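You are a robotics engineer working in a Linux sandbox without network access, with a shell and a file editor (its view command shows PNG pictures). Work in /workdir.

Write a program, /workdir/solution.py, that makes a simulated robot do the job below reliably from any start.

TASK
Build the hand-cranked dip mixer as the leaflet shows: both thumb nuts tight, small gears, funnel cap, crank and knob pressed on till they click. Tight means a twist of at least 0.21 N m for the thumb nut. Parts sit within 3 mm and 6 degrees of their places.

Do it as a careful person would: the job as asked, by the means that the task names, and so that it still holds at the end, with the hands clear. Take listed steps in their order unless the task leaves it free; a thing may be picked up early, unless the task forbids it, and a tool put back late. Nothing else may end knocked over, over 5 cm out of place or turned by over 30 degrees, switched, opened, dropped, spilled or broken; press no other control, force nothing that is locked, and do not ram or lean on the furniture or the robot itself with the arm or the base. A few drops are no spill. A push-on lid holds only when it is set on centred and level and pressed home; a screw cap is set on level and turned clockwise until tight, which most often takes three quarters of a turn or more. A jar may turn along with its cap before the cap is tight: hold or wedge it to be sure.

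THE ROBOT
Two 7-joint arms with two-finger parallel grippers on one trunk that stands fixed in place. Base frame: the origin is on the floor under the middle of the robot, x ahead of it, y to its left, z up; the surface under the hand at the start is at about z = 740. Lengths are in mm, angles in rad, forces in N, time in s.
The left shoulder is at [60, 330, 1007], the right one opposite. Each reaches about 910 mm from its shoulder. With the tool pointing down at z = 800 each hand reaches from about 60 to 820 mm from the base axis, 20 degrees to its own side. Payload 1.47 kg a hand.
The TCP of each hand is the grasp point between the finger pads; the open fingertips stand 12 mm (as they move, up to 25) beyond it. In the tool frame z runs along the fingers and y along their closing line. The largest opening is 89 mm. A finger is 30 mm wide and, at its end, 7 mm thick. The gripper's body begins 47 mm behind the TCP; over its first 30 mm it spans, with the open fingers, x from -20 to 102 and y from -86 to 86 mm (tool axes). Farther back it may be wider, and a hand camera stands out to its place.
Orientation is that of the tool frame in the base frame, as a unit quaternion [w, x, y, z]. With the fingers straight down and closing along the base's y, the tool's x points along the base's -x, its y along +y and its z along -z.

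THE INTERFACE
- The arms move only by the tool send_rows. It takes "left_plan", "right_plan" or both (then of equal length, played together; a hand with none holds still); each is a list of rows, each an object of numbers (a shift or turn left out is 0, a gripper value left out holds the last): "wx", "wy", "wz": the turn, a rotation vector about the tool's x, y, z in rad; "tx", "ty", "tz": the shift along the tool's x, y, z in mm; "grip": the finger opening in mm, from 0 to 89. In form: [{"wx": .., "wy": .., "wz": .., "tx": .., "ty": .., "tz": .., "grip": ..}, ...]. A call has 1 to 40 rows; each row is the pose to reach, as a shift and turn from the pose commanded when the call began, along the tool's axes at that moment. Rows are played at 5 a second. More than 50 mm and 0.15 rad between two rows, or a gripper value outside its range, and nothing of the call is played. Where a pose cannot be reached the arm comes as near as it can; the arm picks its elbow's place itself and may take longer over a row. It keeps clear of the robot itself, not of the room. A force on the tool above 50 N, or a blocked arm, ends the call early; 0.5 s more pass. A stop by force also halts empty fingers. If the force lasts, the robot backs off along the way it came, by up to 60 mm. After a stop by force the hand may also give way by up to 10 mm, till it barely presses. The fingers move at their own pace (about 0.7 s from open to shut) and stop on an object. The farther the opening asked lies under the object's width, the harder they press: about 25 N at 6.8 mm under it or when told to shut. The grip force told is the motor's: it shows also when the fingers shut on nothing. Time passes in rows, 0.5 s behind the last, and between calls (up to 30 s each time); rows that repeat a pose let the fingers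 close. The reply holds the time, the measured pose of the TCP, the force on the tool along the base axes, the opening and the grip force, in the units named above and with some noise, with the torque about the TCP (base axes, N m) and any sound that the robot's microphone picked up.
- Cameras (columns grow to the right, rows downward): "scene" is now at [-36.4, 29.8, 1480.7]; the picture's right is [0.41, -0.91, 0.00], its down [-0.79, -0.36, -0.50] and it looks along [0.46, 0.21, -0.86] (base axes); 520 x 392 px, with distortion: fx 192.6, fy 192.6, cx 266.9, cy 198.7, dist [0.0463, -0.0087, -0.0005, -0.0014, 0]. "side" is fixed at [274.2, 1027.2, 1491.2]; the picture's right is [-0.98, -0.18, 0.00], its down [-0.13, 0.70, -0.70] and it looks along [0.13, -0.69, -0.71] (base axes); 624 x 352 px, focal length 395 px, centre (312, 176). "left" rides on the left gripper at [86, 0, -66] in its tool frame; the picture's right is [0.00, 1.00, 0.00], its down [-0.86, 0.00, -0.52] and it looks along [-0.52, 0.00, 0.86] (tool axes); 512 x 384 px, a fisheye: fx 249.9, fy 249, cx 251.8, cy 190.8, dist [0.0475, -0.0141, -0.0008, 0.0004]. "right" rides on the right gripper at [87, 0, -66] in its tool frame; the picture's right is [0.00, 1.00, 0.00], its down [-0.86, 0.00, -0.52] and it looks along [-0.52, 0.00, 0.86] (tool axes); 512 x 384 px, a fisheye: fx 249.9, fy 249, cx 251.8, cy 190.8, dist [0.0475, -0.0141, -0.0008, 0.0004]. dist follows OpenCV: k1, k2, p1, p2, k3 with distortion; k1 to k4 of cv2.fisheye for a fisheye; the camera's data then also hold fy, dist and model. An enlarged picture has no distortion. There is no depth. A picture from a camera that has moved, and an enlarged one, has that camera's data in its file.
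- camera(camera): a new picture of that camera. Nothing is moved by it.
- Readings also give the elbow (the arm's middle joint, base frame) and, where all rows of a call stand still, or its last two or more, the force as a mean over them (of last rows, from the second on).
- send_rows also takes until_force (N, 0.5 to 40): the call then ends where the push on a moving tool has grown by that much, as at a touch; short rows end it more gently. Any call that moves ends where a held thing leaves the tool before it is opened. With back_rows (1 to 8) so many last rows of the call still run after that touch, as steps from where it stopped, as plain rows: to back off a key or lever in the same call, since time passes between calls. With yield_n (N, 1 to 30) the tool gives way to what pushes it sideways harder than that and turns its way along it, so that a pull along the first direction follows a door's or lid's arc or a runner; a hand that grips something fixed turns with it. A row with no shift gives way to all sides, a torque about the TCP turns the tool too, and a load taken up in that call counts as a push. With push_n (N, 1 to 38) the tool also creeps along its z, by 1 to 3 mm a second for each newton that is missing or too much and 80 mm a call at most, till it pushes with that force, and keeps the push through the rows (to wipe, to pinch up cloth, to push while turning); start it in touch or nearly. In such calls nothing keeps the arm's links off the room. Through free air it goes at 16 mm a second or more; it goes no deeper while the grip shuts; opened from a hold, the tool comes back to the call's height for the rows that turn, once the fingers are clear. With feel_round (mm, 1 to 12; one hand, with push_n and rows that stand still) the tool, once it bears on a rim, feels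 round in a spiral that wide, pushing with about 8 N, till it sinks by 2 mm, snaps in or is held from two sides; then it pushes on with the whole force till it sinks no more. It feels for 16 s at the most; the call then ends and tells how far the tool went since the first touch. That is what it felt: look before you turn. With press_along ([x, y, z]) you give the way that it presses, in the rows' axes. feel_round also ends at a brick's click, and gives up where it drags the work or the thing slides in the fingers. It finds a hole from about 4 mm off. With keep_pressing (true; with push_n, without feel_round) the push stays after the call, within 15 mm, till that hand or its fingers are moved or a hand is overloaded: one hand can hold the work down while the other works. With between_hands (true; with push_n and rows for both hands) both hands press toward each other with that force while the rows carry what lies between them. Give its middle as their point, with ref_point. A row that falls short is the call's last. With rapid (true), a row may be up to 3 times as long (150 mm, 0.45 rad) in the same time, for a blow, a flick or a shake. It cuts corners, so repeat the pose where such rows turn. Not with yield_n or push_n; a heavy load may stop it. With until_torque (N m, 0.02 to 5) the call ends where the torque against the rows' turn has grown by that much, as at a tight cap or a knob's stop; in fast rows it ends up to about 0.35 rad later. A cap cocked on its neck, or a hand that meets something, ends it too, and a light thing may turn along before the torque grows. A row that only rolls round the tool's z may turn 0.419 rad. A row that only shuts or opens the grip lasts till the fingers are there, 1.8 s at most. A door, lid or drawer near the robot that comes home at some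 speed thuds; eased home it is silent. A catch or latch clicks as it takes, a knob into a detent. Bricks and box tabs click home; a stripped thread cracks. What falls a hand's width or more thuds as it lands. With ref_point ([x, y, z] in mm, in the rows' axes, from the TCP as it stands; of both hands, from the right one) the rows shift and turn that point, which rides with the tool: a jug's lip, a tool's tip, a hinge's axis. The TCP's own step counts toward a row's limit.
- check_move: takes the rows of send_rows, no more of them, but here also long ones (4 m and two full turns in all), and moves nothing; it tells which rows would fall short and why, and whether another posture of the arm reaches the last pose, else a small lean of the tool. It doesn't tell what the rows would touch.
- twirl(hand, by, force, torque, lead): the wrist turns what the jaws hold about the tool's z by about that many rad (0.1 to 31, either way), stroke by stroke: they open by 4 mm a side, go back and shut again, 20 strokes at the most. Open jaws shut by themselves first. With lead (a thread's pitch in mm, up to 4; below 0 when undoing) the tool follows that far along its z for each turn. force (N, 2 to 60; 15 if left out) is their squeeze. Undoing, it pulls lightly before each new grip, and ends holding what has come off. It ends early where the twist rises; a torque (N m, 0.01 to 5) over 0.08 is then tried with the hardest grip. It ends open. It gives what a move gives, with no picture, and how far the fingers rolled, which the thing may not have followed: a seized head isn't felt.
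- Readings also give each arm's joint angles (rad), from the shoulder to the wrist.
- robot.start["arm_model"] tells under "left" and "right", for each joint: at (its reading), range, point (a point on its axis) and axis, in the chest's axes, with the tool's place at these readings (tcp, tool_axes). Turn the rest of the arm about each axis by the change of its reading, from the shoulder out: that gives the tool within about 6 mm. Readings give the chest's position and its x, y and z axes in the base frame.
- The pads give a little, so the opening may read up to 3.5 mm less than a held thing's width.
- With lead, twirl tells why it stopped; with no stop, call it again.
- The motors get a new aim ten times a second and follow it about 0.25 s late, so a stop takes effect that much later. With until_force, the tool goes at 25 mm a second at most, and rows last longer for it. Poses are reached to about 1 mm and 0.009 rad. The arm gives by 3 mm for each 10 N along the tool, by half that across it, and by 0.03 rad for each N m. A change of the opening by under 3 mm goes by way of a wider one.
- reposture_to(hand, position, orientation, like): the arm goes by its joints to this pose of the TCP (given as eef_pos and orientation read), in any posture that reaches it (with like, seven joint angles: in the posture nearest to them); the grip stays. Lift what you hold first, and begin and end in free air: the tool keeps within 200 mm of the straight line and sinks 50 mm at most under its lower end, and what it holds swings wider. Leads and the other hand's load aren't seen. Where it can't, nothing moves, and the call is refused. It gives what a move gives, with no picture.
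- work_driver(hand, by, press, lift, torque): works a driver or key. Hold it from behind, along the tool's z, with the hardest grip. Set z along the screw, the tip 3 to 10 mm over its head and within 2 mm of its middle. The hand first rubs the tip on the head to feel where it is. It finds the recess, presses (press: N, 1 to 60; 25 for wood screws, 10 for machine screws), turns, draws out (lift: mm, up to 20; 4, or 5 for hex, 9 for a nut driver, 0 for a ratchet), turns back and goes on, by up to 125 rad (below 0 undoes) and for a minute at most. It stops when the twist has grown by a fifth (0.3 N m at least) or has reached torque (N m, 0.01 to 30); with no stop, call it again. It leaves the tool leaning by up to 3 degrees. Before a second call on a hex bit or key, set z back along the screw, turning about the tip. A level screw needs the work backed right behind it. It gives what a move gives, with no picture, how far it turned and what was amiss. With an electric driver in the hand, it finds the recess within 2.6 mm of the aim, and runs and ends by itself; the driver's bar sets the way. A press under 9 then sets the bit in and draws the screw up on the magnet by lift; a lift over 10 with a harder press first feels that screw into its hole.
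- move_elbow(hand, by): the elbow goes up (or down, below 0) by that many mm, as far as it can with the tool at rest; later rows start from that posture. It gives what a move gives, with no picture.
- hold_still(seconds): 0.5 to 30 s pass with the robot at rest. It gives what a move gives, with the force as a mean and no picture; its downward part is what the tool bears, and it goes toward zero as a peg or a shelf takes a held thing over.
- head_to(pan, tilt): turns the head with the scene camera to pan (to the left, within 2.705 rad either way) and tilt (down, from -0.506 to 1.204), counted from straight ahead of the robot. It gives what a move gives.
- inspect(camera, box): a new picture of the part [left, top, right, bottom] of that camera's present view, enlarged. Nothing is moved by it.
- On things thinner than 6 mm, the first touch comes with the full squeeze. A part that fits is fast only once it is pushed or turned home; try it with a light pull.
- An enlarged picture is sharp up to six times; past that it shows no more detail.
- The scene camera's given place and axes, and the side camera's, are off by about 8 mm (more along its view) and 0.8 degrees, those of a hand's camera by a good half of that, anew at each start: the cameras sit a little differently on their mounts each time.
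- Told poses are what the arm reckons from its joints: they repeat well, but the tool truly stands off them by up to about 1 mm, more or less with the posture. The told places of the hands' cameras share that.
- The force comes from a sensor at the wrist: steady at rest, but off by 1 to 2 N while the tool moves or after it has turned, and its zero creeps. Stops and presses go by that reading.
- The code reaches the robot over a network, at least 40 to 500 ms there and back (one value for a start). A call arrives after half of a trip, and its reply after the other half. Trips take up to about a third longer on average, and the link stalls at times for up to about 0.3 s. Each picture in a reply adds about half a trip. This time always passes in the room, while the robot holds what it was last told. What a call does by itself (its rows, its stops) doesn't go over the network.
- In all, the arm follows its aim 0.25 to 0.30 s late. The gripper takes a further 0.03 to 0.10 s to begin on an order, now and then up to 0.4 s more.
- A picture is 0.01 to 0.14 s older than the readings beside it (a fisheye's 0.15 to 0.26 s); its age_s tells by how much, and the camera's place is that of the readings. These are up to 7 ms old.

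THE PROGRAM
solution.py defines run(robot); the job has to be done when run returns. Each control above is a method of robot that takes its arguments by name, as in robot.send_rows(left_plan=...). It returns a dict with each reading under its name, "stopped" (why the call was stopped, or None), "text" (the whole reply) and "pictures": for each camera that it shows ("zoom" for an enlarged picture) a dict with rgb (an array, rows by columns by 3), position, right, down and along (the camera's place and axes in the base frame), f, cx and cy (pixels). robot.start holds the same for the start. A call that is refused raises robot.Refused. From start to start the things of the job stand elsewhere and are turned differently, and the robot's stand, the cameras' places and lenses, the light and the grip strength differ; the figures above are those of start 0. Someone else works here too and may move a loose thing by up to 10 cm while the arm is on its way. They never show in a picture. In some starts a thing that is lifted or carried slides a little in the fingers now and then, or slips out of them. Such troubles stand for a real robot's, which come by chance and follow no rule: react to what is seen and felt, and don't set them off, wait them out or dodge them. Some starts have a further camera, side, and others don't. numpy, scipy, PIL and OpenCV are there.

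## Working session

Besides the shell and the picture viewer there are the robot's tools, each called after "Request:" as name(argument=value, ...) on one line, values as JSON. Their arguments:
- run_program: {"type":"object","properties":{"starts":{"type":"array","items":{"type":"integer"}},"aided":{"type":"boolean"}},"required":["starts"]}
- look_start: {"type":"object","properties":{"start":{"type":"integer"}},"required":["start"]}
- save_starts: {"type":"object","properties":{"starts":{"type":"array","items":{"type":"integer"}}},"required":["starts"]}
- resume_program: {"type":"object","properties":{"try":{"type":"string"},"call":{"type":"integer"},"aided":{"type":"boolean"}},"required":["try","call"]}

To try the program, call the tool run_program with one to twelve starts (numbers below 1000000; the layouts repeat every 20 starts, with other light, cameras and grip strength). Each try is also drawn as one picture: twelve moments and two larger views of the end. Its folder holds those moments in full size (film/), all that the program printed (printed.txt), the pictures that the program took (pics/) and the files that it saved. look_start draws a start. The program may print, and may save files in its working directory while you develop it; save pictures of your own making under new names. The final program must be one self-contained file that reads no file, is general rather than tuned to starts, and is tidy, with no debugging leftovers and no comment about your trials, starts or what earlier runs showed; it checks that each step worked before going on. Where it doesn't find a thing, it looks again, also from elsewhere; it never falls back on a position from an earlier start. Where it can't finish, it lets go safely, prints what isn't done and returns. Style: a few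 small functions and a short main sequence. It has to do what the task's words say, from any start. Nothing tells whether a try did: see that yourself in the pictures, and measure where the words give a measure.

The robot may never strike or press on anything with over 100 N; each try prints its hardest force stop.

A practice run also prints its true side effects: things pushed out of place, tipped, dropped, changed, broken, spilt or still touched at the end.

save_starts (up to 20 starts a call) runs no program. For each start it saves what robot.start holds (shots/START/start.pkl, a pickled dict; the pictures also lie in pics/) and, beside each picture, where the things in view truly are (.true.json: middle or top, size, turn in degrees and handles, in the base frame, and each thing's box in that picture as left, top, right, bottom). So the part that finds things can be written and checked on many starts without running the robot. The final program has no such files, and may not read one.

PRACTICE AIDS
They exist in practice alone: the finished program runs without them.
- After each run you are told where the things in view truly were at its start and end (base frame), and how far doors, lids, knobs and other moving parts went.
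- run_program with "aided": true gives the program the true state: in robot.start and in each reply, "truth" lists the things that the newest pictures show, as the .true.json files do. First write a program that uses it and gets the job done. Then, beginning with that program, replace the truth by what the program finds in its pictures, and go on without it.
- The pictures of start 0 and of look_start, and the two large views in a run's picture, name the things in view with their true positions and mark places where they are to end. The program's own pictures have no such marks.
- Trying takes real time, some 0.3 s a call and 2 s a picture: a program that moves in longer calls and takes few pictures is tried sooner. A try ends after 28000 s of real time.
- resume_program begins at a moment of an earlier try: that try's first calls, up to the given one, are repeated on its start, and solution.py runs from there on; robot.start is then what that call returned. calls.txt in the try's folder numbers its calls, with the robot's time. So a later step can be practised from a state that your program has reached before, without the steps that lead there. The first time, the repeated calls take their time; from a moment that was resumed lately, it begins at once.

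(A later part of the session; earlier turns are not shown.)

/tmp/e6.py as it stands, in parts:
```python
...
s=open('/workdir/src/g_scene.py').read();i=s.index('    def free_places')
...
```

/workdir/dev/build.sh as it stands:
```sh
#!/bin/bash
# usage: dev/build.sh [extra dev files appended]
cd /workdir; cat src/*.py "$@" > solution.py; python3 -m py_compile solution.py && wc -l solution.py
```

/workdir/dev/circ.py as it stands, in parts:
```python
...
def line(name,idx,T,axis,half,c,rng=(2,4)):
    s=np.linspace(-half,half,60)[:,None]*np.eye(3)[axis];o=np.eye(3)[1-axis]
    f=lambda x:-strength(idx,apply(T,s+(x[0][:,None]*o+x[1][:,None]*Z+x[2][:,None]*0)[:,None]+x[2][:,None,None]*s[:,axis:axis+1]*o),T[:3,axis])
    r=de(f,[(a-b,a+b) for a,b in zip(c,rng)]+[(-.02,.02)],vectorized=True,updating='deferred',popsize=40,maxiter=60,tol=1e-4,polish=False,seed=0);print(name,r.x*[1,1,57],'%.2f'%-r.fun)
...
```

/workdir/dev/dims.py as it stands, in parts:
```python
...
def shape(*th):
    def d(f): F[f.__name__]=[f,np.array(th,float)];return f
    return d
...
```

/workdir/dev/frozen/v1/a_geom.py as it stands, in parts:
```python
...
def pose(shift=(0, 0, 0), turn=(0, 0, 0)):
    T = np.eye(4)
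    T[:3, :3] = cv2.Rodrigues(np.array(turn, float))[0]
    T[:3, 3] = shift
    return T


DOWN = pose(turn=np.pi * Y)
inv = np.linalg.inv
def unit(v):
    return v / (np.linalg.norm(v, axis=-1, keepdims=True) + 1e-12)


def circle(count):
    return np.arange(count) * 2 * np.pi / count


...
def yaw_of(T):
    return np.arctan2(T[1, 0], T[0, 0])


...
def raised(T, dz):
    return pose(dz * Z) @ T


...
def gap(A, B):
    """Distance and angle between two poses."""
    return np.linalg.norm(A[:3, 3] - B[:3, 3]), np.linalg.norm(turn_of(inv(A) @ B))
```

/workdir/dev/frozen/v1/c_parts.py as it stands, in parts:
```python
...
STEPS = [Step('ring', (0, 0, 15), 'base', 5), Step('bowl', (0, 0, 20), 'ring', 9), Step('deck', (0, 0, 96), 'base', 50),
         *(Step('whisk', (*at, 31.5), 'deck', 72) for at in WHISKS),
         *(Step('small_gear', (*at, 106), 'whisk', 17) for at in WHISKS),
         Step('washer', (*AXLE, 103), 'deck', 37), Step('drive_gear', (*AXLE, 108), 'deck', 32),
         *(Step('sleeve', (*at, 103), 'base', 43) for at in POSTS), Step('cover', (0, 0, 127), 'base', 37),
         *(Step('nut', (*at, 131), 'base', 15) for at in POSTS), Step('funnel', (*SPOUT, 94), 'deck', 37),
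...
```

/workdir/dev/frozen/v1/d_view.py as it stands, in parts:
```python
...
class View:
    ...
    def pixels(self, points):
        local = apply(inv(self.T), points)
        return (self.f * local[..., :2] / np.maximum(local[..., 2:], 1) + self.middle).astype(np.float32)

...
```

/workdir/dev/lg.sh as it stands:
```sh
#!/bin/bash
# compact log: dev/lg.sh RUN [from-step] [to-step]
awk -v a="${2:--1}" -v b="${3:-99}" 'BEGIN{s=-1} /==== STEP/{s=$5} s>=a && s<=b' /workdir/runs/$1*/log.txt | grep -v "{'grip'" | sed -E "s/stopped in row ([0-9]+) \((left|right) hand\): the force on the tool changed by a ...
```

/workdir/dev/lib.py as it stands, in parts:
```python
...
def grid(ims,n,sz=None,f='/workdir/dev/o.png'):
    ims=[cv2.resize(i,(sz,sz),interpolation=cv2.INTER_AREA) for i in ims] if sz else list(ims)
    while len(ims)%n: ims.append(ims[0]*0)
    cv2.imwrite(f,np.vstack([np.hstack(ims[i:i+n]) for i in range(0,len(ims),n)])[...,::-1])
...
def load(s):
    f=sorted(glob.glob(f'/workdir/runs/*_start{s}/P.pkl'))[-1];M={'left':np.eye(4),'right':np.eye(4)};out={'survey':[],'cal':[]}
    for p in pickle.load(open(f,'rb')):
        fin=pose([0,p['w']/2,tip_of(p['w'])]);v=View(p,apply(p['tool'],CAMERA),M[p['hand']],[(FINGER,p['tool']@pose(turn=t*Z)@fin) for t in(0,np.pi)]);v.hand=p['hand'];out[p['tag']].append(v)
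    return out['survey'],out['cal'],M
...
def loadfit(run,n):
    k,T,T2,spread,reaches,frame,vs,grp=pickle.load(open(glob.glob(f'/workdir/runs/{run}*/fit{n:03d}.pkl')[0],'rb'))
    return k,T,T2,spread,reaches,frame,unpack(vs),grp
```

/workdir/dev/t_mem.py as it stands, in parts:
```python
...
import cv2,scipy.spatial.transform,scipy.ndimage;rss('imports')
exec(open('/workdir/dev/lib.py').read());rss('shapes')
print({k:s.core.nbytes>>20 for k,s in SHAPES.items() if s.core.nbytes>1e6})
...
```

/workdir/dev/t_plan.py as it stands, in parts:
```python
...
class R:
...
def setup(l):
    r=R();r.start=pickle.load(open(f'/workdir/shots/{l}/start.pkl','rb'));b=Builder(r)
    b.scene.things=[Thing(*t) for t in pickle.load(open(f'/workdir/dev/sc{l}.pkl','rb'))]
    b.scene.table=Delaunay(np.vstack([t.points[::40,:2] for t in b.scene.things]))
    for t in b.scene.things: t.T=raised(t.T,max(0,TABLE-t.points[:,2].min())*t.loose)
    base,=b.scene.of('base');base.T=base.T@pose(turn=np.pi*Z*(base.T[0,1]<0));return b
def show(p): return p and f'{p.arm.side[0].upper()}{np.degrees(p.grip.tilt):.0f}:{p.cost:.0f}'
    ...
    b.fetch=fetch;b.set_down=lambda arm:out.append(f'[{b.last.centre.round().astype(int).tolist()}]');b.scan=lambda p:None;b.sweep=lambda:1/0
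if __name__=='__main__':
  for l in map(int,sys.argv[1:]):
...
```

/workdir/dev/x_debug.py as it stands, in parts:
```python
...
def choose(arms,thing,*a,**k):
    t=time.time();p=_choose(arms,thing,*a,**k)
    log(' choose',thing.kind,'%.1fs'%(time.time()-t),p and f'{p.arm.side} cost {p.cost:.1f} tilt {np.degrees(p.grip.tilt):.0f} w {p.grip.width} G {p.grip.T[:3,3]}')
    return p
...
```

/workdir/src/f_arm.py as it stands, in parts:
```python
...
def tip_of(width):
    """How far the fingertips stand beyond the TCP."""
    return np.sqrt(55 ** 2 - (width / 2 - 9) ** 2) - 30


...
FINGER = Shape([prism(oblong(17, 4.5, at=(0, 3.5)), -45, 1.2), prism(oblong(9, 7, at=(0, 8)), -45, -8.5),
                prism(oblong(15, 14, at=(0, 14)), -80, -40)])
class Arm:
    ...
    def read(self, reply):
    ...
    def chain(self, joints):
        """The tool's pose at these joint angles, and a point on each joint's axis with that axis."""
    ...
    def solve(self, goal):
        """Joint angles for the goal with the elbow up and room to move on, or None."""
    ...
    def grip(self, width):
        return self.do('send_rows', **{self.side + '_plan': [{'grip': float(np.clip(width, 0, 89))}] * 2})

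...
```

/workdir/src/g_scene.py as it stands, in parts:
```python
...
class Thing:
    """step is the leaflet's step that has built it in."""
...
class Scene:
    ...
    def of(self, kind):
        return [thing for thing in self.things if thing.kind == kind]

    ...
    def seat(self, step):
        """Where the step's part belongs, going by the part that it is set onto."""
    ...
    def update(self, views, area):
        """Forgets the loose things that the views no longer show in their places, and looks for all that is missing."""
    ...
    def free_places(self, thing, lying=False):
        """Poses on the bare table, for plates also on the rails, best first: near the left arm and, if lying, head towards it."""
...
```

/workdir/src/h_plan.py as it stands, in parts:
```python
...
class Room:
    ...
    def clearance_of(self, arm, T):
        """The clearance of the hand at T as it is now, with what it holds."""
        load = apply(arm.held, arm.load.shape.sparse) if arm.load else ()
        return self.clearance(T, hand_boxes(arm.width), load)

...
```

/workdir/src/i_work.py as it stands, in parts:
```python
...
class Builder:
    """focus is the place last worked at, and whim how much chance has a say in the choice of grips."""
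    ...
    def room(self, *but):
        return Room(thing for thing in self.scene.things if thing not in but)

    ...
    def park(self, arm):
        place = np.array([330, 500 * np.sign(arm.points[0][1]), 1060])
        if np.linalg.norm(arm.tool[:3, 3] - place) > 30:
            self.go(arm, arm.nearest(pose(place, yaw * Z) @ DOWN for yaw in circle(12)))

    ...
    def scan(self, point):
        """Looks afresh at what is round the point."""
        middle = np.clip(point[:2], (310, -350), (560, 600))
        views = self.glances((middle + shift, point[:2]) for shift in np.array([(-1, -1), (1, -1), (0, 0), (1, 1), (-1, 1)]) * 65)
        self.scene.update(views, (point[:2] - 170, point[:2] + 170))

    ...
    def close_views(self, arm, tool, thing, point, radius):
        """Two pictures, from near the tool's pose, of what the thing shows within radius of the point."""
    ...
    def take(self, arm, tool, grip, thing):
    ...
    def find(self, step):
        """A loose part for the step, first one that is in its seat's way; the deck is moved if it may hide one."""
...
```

```bash
cd /workdir; cat > /tmp/t10.py <<'P'
exec(open('/workdir/dev/t_plan.py').read().split("if __name__")[0])
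def restore(f,l):
    r=R();r.start=pickle.load(open(f'/workdir/shots/{l}/start.pkl','rb'));b=Builder(r);s=pickle.load(open(f,'rb'))
    for a,d in zip(b.arms,s['arms']): a.__dict__.update(d)
    for k,T,n in s['things']:
        t=Thing(k,T);t.step=None if n is None else STEPS[n];b.scene.things.append(t)
    b.scene.table=Delaunay(s['table']);return b
def trace(b):
    def jump(arm):
        def f(goal,joints):
            T,P,_=arm.chain(joints);print('   ',arm.side,'tcp',T[:3,3].round(),'z',T[:3,2].round(1),'x',T[:3,0].round(1),'elbow',P[3].round(),'wrist',(T[:3,3]-247*T[:3,2]).round(),joints.round(1));arm.tool,arm.joints=goal,joints;return dict(stopped=None)
        return f
    for a in b.arms: a.jump=jump(a);a.look=lambda *x,**k:print('    look')
if __name__=='__main__':
  for f,l,k in ((glob.glob('/workdir/runs/017_start69/state00_140.pkl')[0],9,0),(glob.glob('/workdir/runs/017_start60/state04_444.pkl')[0],0,4)):
    b=restore(f,l);trace(b);st=STEPS[k];th=b.find(st);print(th.kind,th.centre,[a.tool[:3,3] for a in b.arms])
    p=choose(b.arms,th,[b.scene.seat(st)[0]],b.room(th)) or choose(b.arms,th,b.scene.free_places(th),b.room(th));print(show(p))
    b.close_views(p.arm,p.take@p.grip.T,th,th.centre,th.shape.radius+12)
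P
cp /tmp/t10.py dev/t_rest.py; export OMP_NUM_THREADS=1 OPENBLAS_NUM_THREADS=1; ls runs/017_start60/state04*; python3 dev/t_rest.py; W=120 dev/lg.sh 017_start60 | awk -F'[][]' '$2>=444' | grep -E 'choose|REFUSED|new|TROUBLE' | head -24
```

```text
runs/017_start60/state04_444.pkl
runs/017_start60/state04_468.pkl
runs/017_start60/state04_494.pkl
runs/017_start60/state04_608.pkl
runs/017_start60/state04_731.pkl
runs/017_start60/state04_756.pkl
runs/017_start60/state04_776.pkl
runs/017_start60/state04_798.pkl
ring [258.68 286.24 747.3 ] [array([ 330. ,  500.4, 1059.7]), array([ 404.4,  174.4, 1039.6])]
R0:4
    right tcp [283. 229. 900.] z [-0.  0. -1.] x [0.2 1.  0. ] elbow [ 130. -158. 1240.] wrist [ 284.  227. 1147.] [ 1.2  0.5  0.   1.6  0.   1.1 -0.2]
    right tcp [283. 229. 822.] z [-0.  0. -1.] x [0.2 1.  0. ] elbow [ 138. -137. 1220.] wrist [ 284.  227. 1069.] [ 1.2  0.6  0.   1.6  0.   0.9 -0.2]
    look
    right tcp [256. 286. 823.] z [-0.  0. -1.] x [0.2 1.  0. ] elbow [ 133. -103. 1186.] wrist [ 257.  285. 1070.] [ 1.3  0.7  0.   1.4  0.   1.  -0.1]
    look
whisk [ 342.84 -342.75  759.19] [array([ 330. ,  500.5, 1060.1]), array([327.6, 214.9, 926.4])]
L65:10
    right tcp [ 514. -201. 1033.] z [-0. -0. -1.] x [ 1.   0.3 -0. ] elbow [ 105. -317. 1301.] wrist [ 515. -200. 1280.] [ 0.3 -0.   0.   1.9  0.   1.3  0. ]
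    right tcp [ 330. -500. 1060.] z [ 0. -0. -1.] x [ 0.9 -0.5  0. ] elbow [ -31. -273. 1285.] wrist [ 330. -500. 1307.] [-0.6 -0.5  0.   2.3  0.   1.4 -0. ]
    left tcp [ 502.  205. 1008.] z [ 0.1  0.2 -1. ] x [-0.2 -1.  -0.2] elbow [  86.  320. 1304.] wrist [ 475.  155. 1248.] [ 0.4 -0.1 -0.   2.  -0.3  1.2 -1.3]
    left tcp [ 270. -213.  900.] z [ 0.4  0.  -0.9] x [-0.9 -0.  -0.4] elbow [  98.  178. 1260.] wrist [ 175. -213. 1128.] [ 1.3  0.4  0.   1.8 -0.5  0.9 -1.5]
    left tcp [ 270. -213.  827.] z [ 0.4  0.  -0.9] x [-0.9 -0.  -0.4] elbow [ 107.  152. 1241.] wrist [ 175. -213. 1054.] [ 1.3  0.5  0.   1.8 -0.6  0.8 -1.4]
    look
    left tcp [ 316. -303.  846.] z [ 0.4  0.  -0.9] x [-0.9 -0.  -0.4] elbow [ 127.   95. 1178.] wrist [ 221. -303. 1073.] [ 1.3  0.8  0.   1.3 -0.5  1.  -1.6]
    look
[444] choose whisk 1.3s left cost 9.8 tilt 65 w 11.8 G [18.95 0. 98.93]
[450] REFUSED reposture_to it found no way there; nothing moved
[450] TROUBLE refused: it found no way there; nothing moved
[468] update 5 5s missing [] new [(whisk, [489, -467, 761], 93)]
[468] choose whisk 0.8s right cost 10.0 tilt 65 w 11.8 G [18.95 0. 98.93]
[477] TROUBLE the whisk is not where it was
[494] update 5 4s missing [whisk] new []
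[592] update 32 25s missing [whisk] new []
[592] TROUBLE no whisk is in sight
[608] update 5 4s missing [whisk] new []
[705] update 32 24s missing [] new [(whisk, [329, -420, 784], 27)]
[705] choose whisk 0.2s right cost 4.2 tilt 0 w 11.8 G [-0. 0. 104.91]
[714] TROUBLE the whisk is not where it was
[731] update 5 4s missing [] new []
[731] choose whisk 0.5s right cost 12.1 tilt 65 w 11.8 G [18.95 0. 99.93]
[738] TROUBLE the whisk is not where it was
[756] update 5 4s missing [] new [(whisk, [343, -342, 758], 87)]
[756] choose whisk 1.4s left cost 12.3 tilt 50 w 11.8 G [13.3 0. 105.]
[760] REFUSED reposture_to it found no way there; nothing moved
[760] TROUBLE refused: it found no way there; nothing moved
[776] update 5 1s missing [] new []
[776] choose whisk 0.9s left cost 10.9 tilt -20 w 11.8 G [-8.52 0. 105.04]
[781] REFUSED reposture_to it found no way there; nothing moved
[781] TROUBLE refused: it found no way there; nothing moved
```

View /workdir/start0/pics/000_side.png

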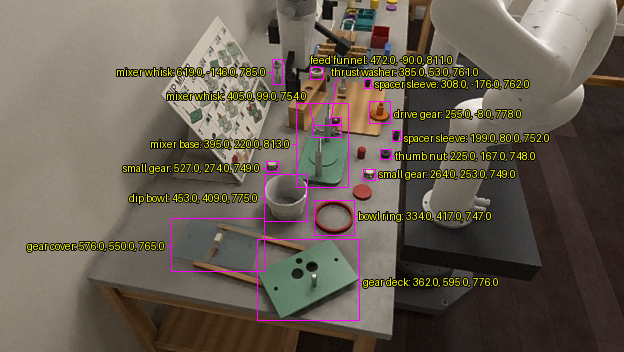

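```bash
cd /workdir; cat > dev/x_probe.py <<'P'
def run(robot):
    b=Builder(robot);L,R=b.arms;F=open('log.txt','w')
    for a in b.arms: b.park(a)
    def test(arm,T):
        j=arm.solve(T)
        if j is None: return '-'
        try: r=arm.jump(T,j)
        except Trouble as t: return 'X'
        g=gap(arm.tool,T)[0];return 'o' if g<3 and np.abs(arm.joints-j).max()<.3 else 'e' if g<3 else 's'
    home=pose([380,0,1000],np.pi/2*Z)@DOWN
    for z in (880,1000):
      for ang in (0,35,70):
        row=[]
        for r in (290,260,230,200,170):
            s=''
            for yaw in (0,1.57,3.14,-1.57):
                p=np.array([60+r*np.cos(np.radians(ang)),330-r*np.sin(np.radians(ang)),z])
                s+=test(R,pose(p,yaw*Z)@DOWN)
            row.append(f'{r}:{s}')
            if 'o' not in s and 'e' not in s: break
        print('far',z,ang,*row,file=F,flush=True);test(R,home)
    b.park(R)
    for z in (880,):
      for ang in (0,60):
        row=[]
        for r in (260,230,200,170):
          for lean in (0,.35):
            s=''
            for yaw in (1.57,3.14,-1.57):
                d=np.array([np.cos(np.radians(ang)),-np.sin(np.radians(ang)),0]);p=np.array([60,330,z])+r*d
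                s+=test(L,pose(p,lean*np.cross(Z,d))@pose(turn=(yaw-np.radians(ang))*Z)@DOWN)
            row.append(f'{r}/{lean}:{s}')
        print('own',z,ang,*row,file=F,flush=True)
    row=[]
    for x in (260,220,180,140,100):
        row.append(f'{x}:'+''.join(test(L,pose([x,0,900],yaw*Z)@DOWN) for yaw in (0,1.57,3.14)))
    print('mid',*row,file=F,flush=True)
P
dev/build.sh dev/x_probe.py
```

```text
1407 solution.py
```

Request:
run_program(starts=[41])

```text
start 41: the program ran to its end; ended at 379 s after 132 calls; force stops 0; side effects: none; picture: runs/018_start41/film.png
truly, at the start (base frame, mm): mixer base middle [445.0, 70.0, 813.0], turned -90.0 degrees; bowl ring middle [360.0, 240.0, 747.0], turned -90.0 degrees; dip bowl middle [520.0, 242.0, 775.0], turned -90.0 degrees; gear deck middle [322.0, 394.0, 776.0], turned 116.0 degrees; mixer whisk middle [580.0, 1.0, 785.0], turned 112.0 degrees; mixer whisk middle [477.0, -392.0, 785.0], turned -165.0 degrees; thrust washer middle [435.0, -97.0, 761.0], turned -90.0 degrees; drive gear middle [418.0, -297.0, 778.0], turned -90.0 degrees; spacer sleeve middle [608.0, -239.0, 752.0], turned 105.0 degrees; spacer sleeve middle [600.0, -340.0, 752.0], turned 39.0 degrees; gear cover middle [509.0, 429.0, 765.0], turned -77.0 degrees; feed funnel middle [535.0, -280.0, 811.0], turned -90.0 degrees; small gear middle [331.0, 83.0, 749.0], turned -53.0 degrees; small gear middle [536.0, -355.0, 749.0], turned -54.0 degrees; thumb nut middle [304.0, -240.0, 758.0], turned -176.0 degrees; thumb nut middle [271.0, -144.0, 748.0], turned -153.0 degrees
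truly, at the end (base frame, mm): mixer base middle [445.0, 70.0, 813.0], turned -90.0 degrees; bowl ring middle [360.0, 240.0, 747.0], turned -90.0 degrees; dip bowl middle [520.0, 242.0, 775.0], turned -90.0 degrees; gear deck middle [322.0, 394.0, 776.0], turned 116.0 degrees; mixer whisk middle [580.0, 1.0, 785.0], turned 112.0 degrees; mixer whisk middle [477.0, -392.0, 785.0], turned -165.0 degrees; thrust washer middle [435.0, -97.0, 761.0], turned -90.0 degrees; drive gear middle [418.0, -297.0, 778.0], turned -90.0 degrees; spacer sleeve middle [608.0, -239.0, 752.0], turned 105.0 degrees; spacer sleeve middle [600.0, -340.0, 752.0], turned 39.0 degrees; gear cover middle [509.0, 429.0, 765.0], turned -77.0 degrees; feed funnel middle [535.0, -280.0, 811.0], turned -90.0 degrees; small gear middle [331.0, 83.0, 749.0], turned -53.0 degrees; small gear middle [536.0, -355.0, 749.0], turned -54.0 degrees; thumb nut middle [304.0, -240.0, 758.0], turned -176.0 degrees; thumb nut middle [271.0, -144.0, 748.0], turned -153.0 degrees
```

```bash
cd /workdir; cat runs/018*/log.txt
```

```text
far 880 0 290:----
far 880 35 290:oooo 260:oooo 230:oooo 200:X-oo 170:X-XX
far 880 70 290:o-oo 260:o-oo 230:o-oo 200:X-oX 170:X-XX
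far 1000 0 290:----
far 1000 35 290:oooo 260:oooo 230:oooo 200:X-oo 170:X-oX
far 1000 70 290:o-oo 260:o-oo 230:o-oX 200:X-XX
own 880 0 260/0:ooo 260/0.35:ooo 230/0:ooo 230/0.35:ooo 200/0:ooo 200/0.35:ooo 170/0:--- 170/0.35:ooo
own 880 60 260/0:ooo 260/0.35:ooo 230/0:ooo 230/0.35:ooo 200/0:ooo 200/0.35:ooo 170/0:--- 170/0.35:ooo
mid 260:ooo 220:ooo 180:ooo 140:ooo 100:ooo
```

```bash
cd /workdir; cat > /tmp/t11.py <<'P'
exec(open('/workdir/dev/t_rest.py').read().split("if __name__=='__main__':\n  for f")[0])
b=restore(sorted(glob.glob('/workdir/runs/017_start69/state05_*.pkl'))[0],9);trace(b)
print([(t.kind,t.T[:3,3].round(),round(np.degrees(yaw_of(t.T)))) for t in b.scene.of('leaflet')])
arm=b.arms[1];T=pose([779.37,-107.98,860.9])
v=loadfit('017_start69',166)[6][0];eye=v.told[:3,3];fing=[P for s,P in v.riders if s is FINGER];tool=fing[0]@inv(pose([0,16,tip_of(32)]));print(tool.round(2))
arm.tool,arm.joints,arm.width=tool,arm.solve(tool),32;print(arm.joints)
room=b.room();print([round(room.clearance_of(arm,raised(tool,d))) for d in (0,20,40,80,120,160)],[arm.solve(raised(tool,d)) is not None for d in (0,20,40,80,120,160)])
for a in b.arms[:1]: a.tool=pose([330,500,1060])@DOWN
try: b.scan(np.array([696.5,-128,750]))
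except Exception as e: print(repr(e))
P
export OMP_NUM_THREADS=1 OPENBLAS_NUM_THREADS=1; python3 /tmp/t11.py 2>&1 | head -30; awk '$1>=498' runs/017_start69/calls.txt | xargs; grep -E '^\[(49[89]|50[01]) ' runs/017_start69/log.txt | head -5 | cut -c1-200
```

```text
[('leaflet', array([568., 166., 746.]), -89)]
[[   0.97    0.25    0.    697.35]
 [   0.25   -0.97   -0.   -129.11]
 [  -0.      0.     -1.    797.07]
 [   0.      0.      0.      1.  ]]
[ 0.31  0.88  0.    1.24 -0.    1.03  0.05]
[14, 15, 12, 11, 11, 14] [True, True, True, True, True, True]
Trouble('no clear way')
498 882.8 s inspect
[498 t879]     send_rows r 2 {'grip': 32.2}  -> [ 658.8 -252.1  828.9] F [-0.3 -0.2 -0.1] M [ 0.03 -0.04  0.  ] w 31.6 g 0.0   
[501 t882]   fit#166 small_gear 1 m 0.15 d [-0.09  0.15  0.05] deg [-0. -0.  0.] at [ 697.49 -129.26  740.85] tilt 0.0
[501 t882] TROUBLE the small_gear is no longer where it was
[501 t882] CALL recover
[501 t882] CALL scan [ 696.53 -128.08  750.45]
```

```bash
cd /workdir; cat > /tmp/t12.py <<'P'
exec(open('/workdir/dev/lib.py').read())
ims=[]
for n in (15,33):
    k,T,T2,spread,reaches,frame,vs,_=loadfit('017_start60',n)
    for v in vs:
        eye=v.T[:3,3];ax=T2[:3,2];side=unit(np.cross(ax,eye-T2[:3,3]));s=9
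        z,r=np.meshgrid(np.arange(-6,96,1/s),np.arange(-19,19,1/s))
        P=T2[:3,3]+z[...,None]*ax+r[...,None]*side
        im=cv2.remap(v.rgb,v.pixels(P),None,cv2.INTER_CUBIC)
        for zz in range(0,95,10): cv2.line(im,((zz+6)*s,0),((zz+6)*s,14),(0,255,0));cv2.putText(im,str(zz),((zz+6)*s+2,12),0,.4,(0,255,0))
        for rr in (-10,0,10):
            for zz in range(0,95,5): cv2.circle(im,((zz+6)*s,(rr+19)*s),1,(0,255,255),-1)
        ims.append(im)
grid(ims,1)
P
export OMP_NUM_THREADS=1 OPENBLAS_NUM_THREADS=1; python3 /tmp/t12.py
```

```text
(no output)
```

View /workdir/dev/o.png

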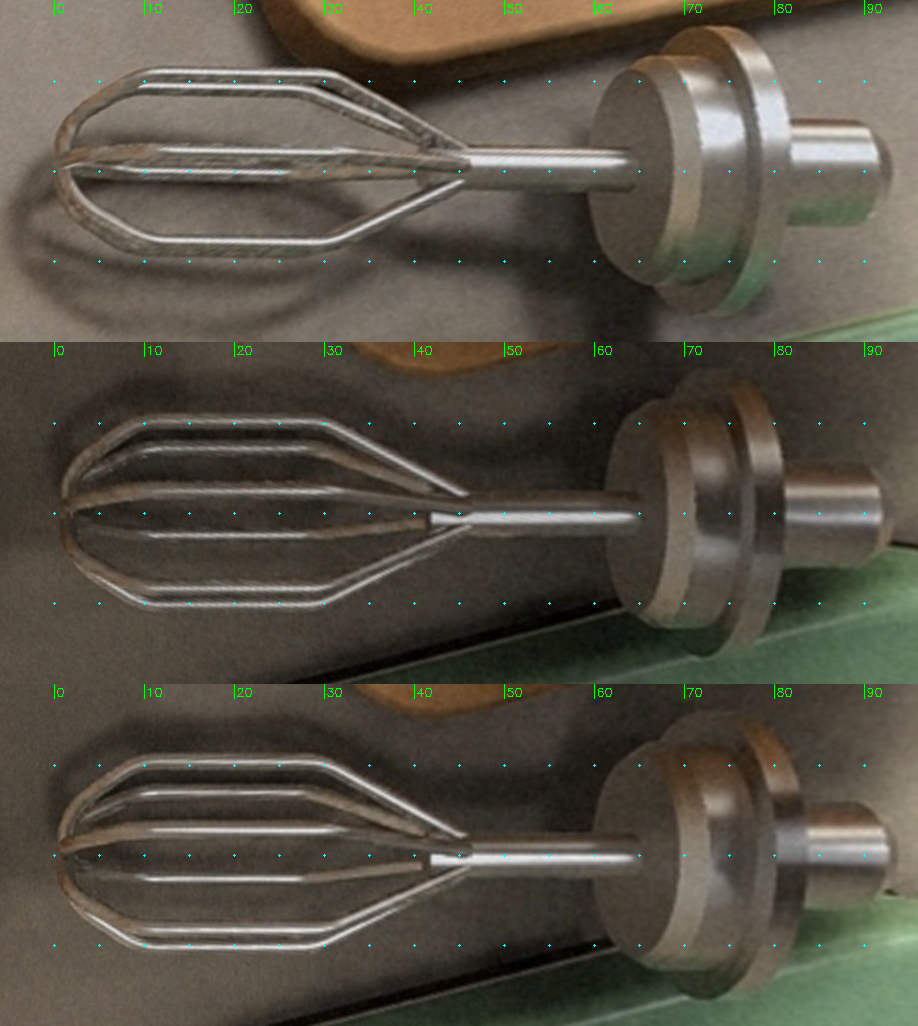

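```bash
cd /workdir && ls -la . src dev && wc -l src/*.py && cat dev/build.sh
```

```text
.:
total 116
drwxr-xr-x  9 agent agent  4096 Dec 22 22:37 .
drwxr-xr-x 22 root  root   4096 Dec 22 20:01 ..
drwxr-xr-x  2 agent agent  4096 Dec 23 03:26 __pycache__
drwxr-xr-x  4 agent agent  4096 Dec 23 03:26 dev
drwxr-xr-x  2 agent agent  4096 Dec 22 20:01 pics
drwxr-xr-x 70 agent agent  4096 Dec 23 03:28 runs
drwxr-xr-x 22 agent agent  4096 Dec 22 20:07 shots
-rw-r--r--  1 agent agent 74952 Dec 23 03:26 solution.py
drwxr-xr-x  2 agent agent  4096 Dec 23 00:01 src
drwxr-xr-x  3 agent agent  4096 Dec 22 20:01 start0

dev:
total 132068
drwxr-xr-x 4 agent agent     4096 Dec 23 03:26 .
drwxr-xr-x 9 agent agent     4096 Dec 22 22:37 ..
drwxr-xr-x 2 agent agent     4096 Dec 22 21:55 S
-rw-r--r-- 1 agent agent  3609264 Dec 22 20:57 all0.png
-rw-r--r-- 1 agent agent  3586250 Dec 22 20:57 all1.png
-rw-r--r-- 1 agent agent     2457 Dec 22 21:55 ba.py
-rw-r--r-- 1 agent agent     5058 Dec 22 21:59 base_lib.py
-rwxr-xr-x 1 agent agent      162 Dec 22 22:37 build.sh
-rw-r--r-- 1 agent agent     3493 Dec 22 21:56 cal_ba.pkl
-rw-r--r-- 1 agent agent     2645 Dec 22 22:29 circ.py
-rw-r--r-- 1 agent agent     1085 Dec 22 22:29 circ2.py
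-rw-r--r-- 1 agent agent 48799665 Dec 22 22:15 close12.pkl
-rw-r--r-- 1 agent agent     1730 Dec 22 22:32 col.py
-rw-r--r-- 1 agent agent     8205 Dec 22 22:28 d12.pkl
-rw-r--r-- 1 agent agent    13778 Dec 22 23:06 det0.pkl
-rw-r--r-- 1 agent agent    13214 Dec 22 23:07 det1.pkl
-rw-r--r-- 1 agent agent    13590 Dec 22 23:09 det10.pkl
-rw-r--r-- 1 agent agent    13963 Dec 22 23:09 det11.pkl
-rw-r--r-- 1 agent agent    13778 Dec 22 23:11 det12.pkl
-rw-r--r-- 1 agent agent    14345 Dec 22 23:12 det13.pkl
-rw-r--r-- 1 agent agent    13775 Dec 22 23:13 det14.pkl
-rw-r--r-- 1 agent agent    13778 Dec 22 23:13 det15.pkl
-rw-r--r-- 1 agent agent    13399 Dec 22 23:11 det16.pkl
-rw-r--r-- 1 agent agent    13590 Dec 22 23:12 det17.pkl
-rw-r--r-- 1 agent agent    13026 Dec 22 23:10 det18.pkl
-rw-r--r-- 1 agent agent    13778 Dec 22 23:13 det19.pkl
-rw-r--r-- 1 agent agent    13590 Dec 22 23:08 det2.pkl
-rw-r--r-- 1 agent agent    13587 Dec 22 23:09 det3.pkl
-rw-r--r-- 1 agent agent    13972 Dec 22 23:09 det4.pkl
-rw-r--r-- 1 agent agent    13587 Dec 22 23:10 det5.pkl
-rw-r--r-- 1 agent agent    13590 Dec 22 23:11 det6.pkl
-rw-r--r-- 1 agent agent    13402 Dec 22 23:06 det7.pkl
-rw-r--r-- 1 agent agent    14151 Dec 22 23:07 det8.pkl
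-rw-r--r-- 1 agent agent    13784 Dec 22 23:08 det9.pkl
-rw-r--r-- 1 agent agent     4574 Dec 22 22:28 dims.py
-rw-r--r-- 1 agent agent      116 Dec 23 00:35 ed.py
-rw-r--r-- 1 agent agent     7094 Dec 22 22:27 fing.pkl
-rw-r--r-- 1 agent agent     2770 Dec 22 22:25 fing.py
drwxr-xr-x 3 agent agent     4096 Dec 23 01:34 frozen
-rw-r--r-- 1 agent agent      515 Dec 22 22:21 fv.py
-rw-r--r-- 1 agent agent      913 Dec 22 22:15 g.py
-rw-r--r-- 1 agent agent     3182 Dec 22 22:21 gba.py
-rw-r--r-- 1 agent agent      682 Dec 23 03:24 inhand.py
-rw-r--r-- 1 agent agent     2703 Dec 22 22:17 j12.pkl
-rw-r--r-- 1 agent agent     3885 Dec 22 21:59 kin.py
-rw-r--r-- 1 agent agent      991 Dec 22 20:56 leaf.py
-rw-r--r-- 1 agent agent  4716297 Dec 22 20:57 leafA.png
-rw-r--r-- 1 agent agent  1322083 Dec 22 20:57 leafAs.png
-rw-r--r-- 1 agent agent  3108252 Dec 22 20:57 leafB.png
-rw-r--r-- 1 agent agent      634 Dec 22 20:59 lf.py
-rwxr-xr-x 1 agent agent      424 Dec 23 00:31 lg.sh
-rw-r--r-- 1 agent agent     3572 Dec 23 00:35 lib.py
-rw-r--r-- 1 agent agent     3067 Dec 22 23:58 libf.py
-rw-r--r-- 1 agent agent  3069886 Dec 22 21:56 m0.png
-rw-r--r-- 1 agent agent  3144815 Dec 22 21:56 m1.png
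-rw-r--r-- 1 agent agent  3153371 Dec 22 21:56 m2.png
-rw-r--r-- 1 agent agent  3127691 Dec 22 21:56 m3.png
-rw-r--r-- 1 agent agent  3205214 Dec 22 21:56 m4.png
-rw-r--r-- 1 agent agent     2041 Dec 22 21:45 mini.py
-rw-r--r-- 1 agent agent     1015 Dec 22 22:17 models0.py
-rw-r--r-- 1 agent agent     1007 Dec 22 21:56 mosaic.py
-rw-r--r-- 1 agent agent     7016 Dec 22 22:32 mounts.pkl
-rw-r--r-- 1 agent agent   972828 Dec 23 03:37 o.png
-rw-r--r-- 1 agent agent  2577383 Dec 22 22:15 o1.png
-rw-r--r-- 1 agent agent  2702729 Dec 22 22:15 o2.png
-rw-r--r-- 1 agent agent  2368904 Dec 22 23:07 or0.png
-rw-r--r-- 1 agent agent  2072864 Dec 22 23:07 or1.png
-rw-r--r-- 1 agent agent  2049793 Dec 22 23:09 or10.png
-rw-r--r-- 1 agent agent  2033008 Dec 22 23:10 or11.png
-rw-r--r-- 1 agent agent  2393484 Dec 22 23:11 or12.png
-rw-r--r-- 1 agent agent  2275427 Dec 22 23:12 or13.png
-rw-r--r-- 1 agent agent  2514753 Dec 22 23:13 or14.png
-rw-r--r-- 1 agent agent  2121277 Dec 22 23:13 or15.png
-rw-r--r-- 1 agent agent  1972938 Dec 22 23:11 or16.png
-rw-r--r-- 1 agent agent  2423601 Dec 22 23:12 or17.png
-rw-r--r-- 1 agent agent  2173522 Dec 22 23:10 or18.png
-rw-r--r-- 1 agent agent  2116239 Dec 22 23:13 or19.png
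-rw-r--r-- 1 agent agent  2005726 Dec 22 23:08 or2.png
-rw-r--r-- 1 agent agent  2264666 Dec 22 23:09 or3.png
-rw-r--r-- 1 agent agent  2204482 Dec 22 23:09 or4.png
-rw-r--r-- 1 agent agent  2074247 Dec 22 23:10 or5.png
-rw-r--r-- 1 agent agent  2257087 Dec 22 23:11 or6.png
-rw-r--r-- 1 agent agent  2242753 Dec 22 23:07 or7.png
-rw-r--r-- 1 agent agent  2193667 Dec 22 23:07 or8.png
-rw-r--r-- 1 agent agent  2149475 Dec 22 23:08 or9.png
-rw-r--r-- 1 agent agent     1312 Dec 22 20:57 ortho.py
-rwxr-xr-x 1 agent agent      438 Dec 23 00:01 resume.sh
-rw-r--r-- 1 agent agent     1431 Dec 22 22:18 rz.py
-rw-r--r-- 1 agent agent     4013 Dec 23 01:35 sc0.pkl
-rw-r--r-- 1 agent agent     4013 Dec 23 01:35 sc1.pkl
-rw-r--r-- 1 agent agent     4013 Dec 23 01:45 sc10.pkl
-rw-r--r-- 1 agent agent     4013 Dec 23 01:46 sc11.pkl
-rw-r--r-- 1 agent agent     4013 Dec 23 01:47 sc12.pkl
-rw-r--r-- 1 agent agent     4013 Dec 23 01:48 sc13.pkl
-rw-r--r-- 1 agent agent     4013 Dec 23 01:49 sc14.pkl
-rw-r--r-- 1 agent agent     4013 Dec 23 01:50 sc15.pkl
-rw-r--r-- 1 agent agent     4013 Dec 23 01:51 sc16.pkl
-rw-r--r-- 1 agent agent     4013 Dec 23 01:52 sc17.pkl
-rw-r--r-- 1 agent agent     3845 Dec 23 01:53 sc18.pkl
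-rw-r--r-- 1 agent agent     4013 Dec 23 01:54 sc19.pkl
-rw-r--r-- 1 agent agent     4013 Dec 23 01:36 sc2.pkl
-rw-r--r-- 1 agent agent     4013 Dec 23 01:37 sc3.pkl
-rw-r--r-- 1 agent agent     4013 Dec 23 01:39 sc4.pkl
-rw-r--r-- 1 agent agent     4013 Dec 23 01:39 sc5.pkl
-rw-r--r-- 1 agent agent     4013 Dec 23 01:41 sc6.pkl
-rw-r--r-- 1 agent agent     4013 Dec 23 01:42 sc7.pkl
-rw-r--r-- 1 agent agent     4013 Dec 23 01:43 sc8.pkl
-rw-r--r-- 1 agent agent     4013 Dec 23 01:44 sc9.pkl
-rw-r--r-- 1 agent agent     2241 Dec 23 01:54 scene.log
-rw-r--r-- 1 agent agent      398 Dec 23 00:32 sh.py
-rw-r--r-- 1 agent agent      480 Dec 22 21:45 sheet.py
-rw-r--r-- 1 agent agent  1175408 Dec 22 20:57 t1.png
-rw-r--r-- 1 agent agent  1078118 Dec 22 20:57 t2.png
-rw-r--r-- 1 agent agent  1185123 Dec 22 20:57 t3.png
-rw-r--r-- 1 agent agent      693 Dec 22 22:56 t_cal.py
-rw-r--r-- 1 agent agent      897 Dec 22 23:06 t_det.py
-rw-r--r-- 1 agent agent     1031 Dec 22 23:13 t_det2.py
-rw-r--r-- 1 agent agent     1166 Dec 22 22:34 t_fix.py
-rw-r--r-- 1 agent agent      800 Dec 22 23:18 t_fx.py
-rw-r--r-- 1 agent agent      738 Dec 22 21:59 t_ik.py
-rw-r--r-- 1 agent agent      999 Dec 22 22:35 t_leaf.py
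-rw-r--r-- 1 agent agent      716 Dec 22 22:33 t_map.py
-rw-r--r-- 1 agent agent      787 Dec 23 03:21 t_mem.py
-rw-r--r-- 1 agent agent      990 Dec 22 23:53 t_one.py
-rw-r--r-- 1 agent agent     1530 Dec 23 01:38 t_plan.py
-rw-r--r-- 1 agent agent     1313 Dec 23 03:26 t_rest.py
-rw-r--r-- 1 agent agent     2194 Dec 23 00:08 t_scene.log
-rw-r--r-- 1 agent agent     1177 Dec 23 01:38 t_scene.py
-rw-r--r-- 1 agent agent     1176 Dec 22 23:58 t_scenef.py
-rw-r--r-- 1 agent agent      595 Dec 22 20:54 tab.py
-rw-r--r-- 1 agent agent     2866 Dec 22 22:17 tomo.py
-rw-r--r-- 1 agent agent    50984 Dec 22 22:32 truth.pkl
-rw-r--r-- 1 agent agent     6213 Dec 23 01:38 x_debug.py
-rw-r--r-- 1 agent agent     1531 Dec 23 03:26 x_probe.py
-rw-r--r-- 1 agent agent      103 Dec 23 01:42 x_short.py
-rw-r--r-- 1 agent agent     1698 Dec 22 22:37 x_survey.py

src:
total 100
drwxr-xr-x 2 agent agent  4096 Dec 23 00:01 .
drwxr-xr-x 9 agent agent  4096 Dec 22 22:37 ..
-rw-r--r-- 1 agent agent  1340 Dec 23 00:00 a_geom.py
-rw-r--r-- 1 agent agent  5875 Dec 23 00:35 b_shape.py
-rw-r--r-- 1 agent agent  5044 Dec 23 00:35 c_parts.py
-rw-r--r-- 1 agent agent  6287 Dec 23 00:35 d_view.py
-rw-r--r-- 1 agent agent  8194 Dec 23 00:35 e_map.py
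-rw-r--r-- 1 agent agent  7674 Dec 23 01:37 f_arm.py
-rw-r--r-- 1 agent agent 12932 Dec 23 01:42 g_scene.py
-rw-r--r-- 1 agent agent  7975 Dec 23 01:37 h_plan.py
-rw-r--r-- 1 agent agent 18100 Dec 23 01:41 i_work.py
   64 src/a_geom.py
  115 src/b_shape.py
   63 src/c_parts.py
  120 src/d_view.py
  125 src/e_map.py
  143 src/f_arm.py
  229 src/g_scene.py
  141 src/h_plan.py
  370 src/i_work.py
 1370 total
#!/bin/bash
# usage: dev/build.sh [extra dev files appended]
cd /workdir; cat src/*.py "$@" > solution.py; python3 -m py_compile solution.py && wc -l solution.py
```

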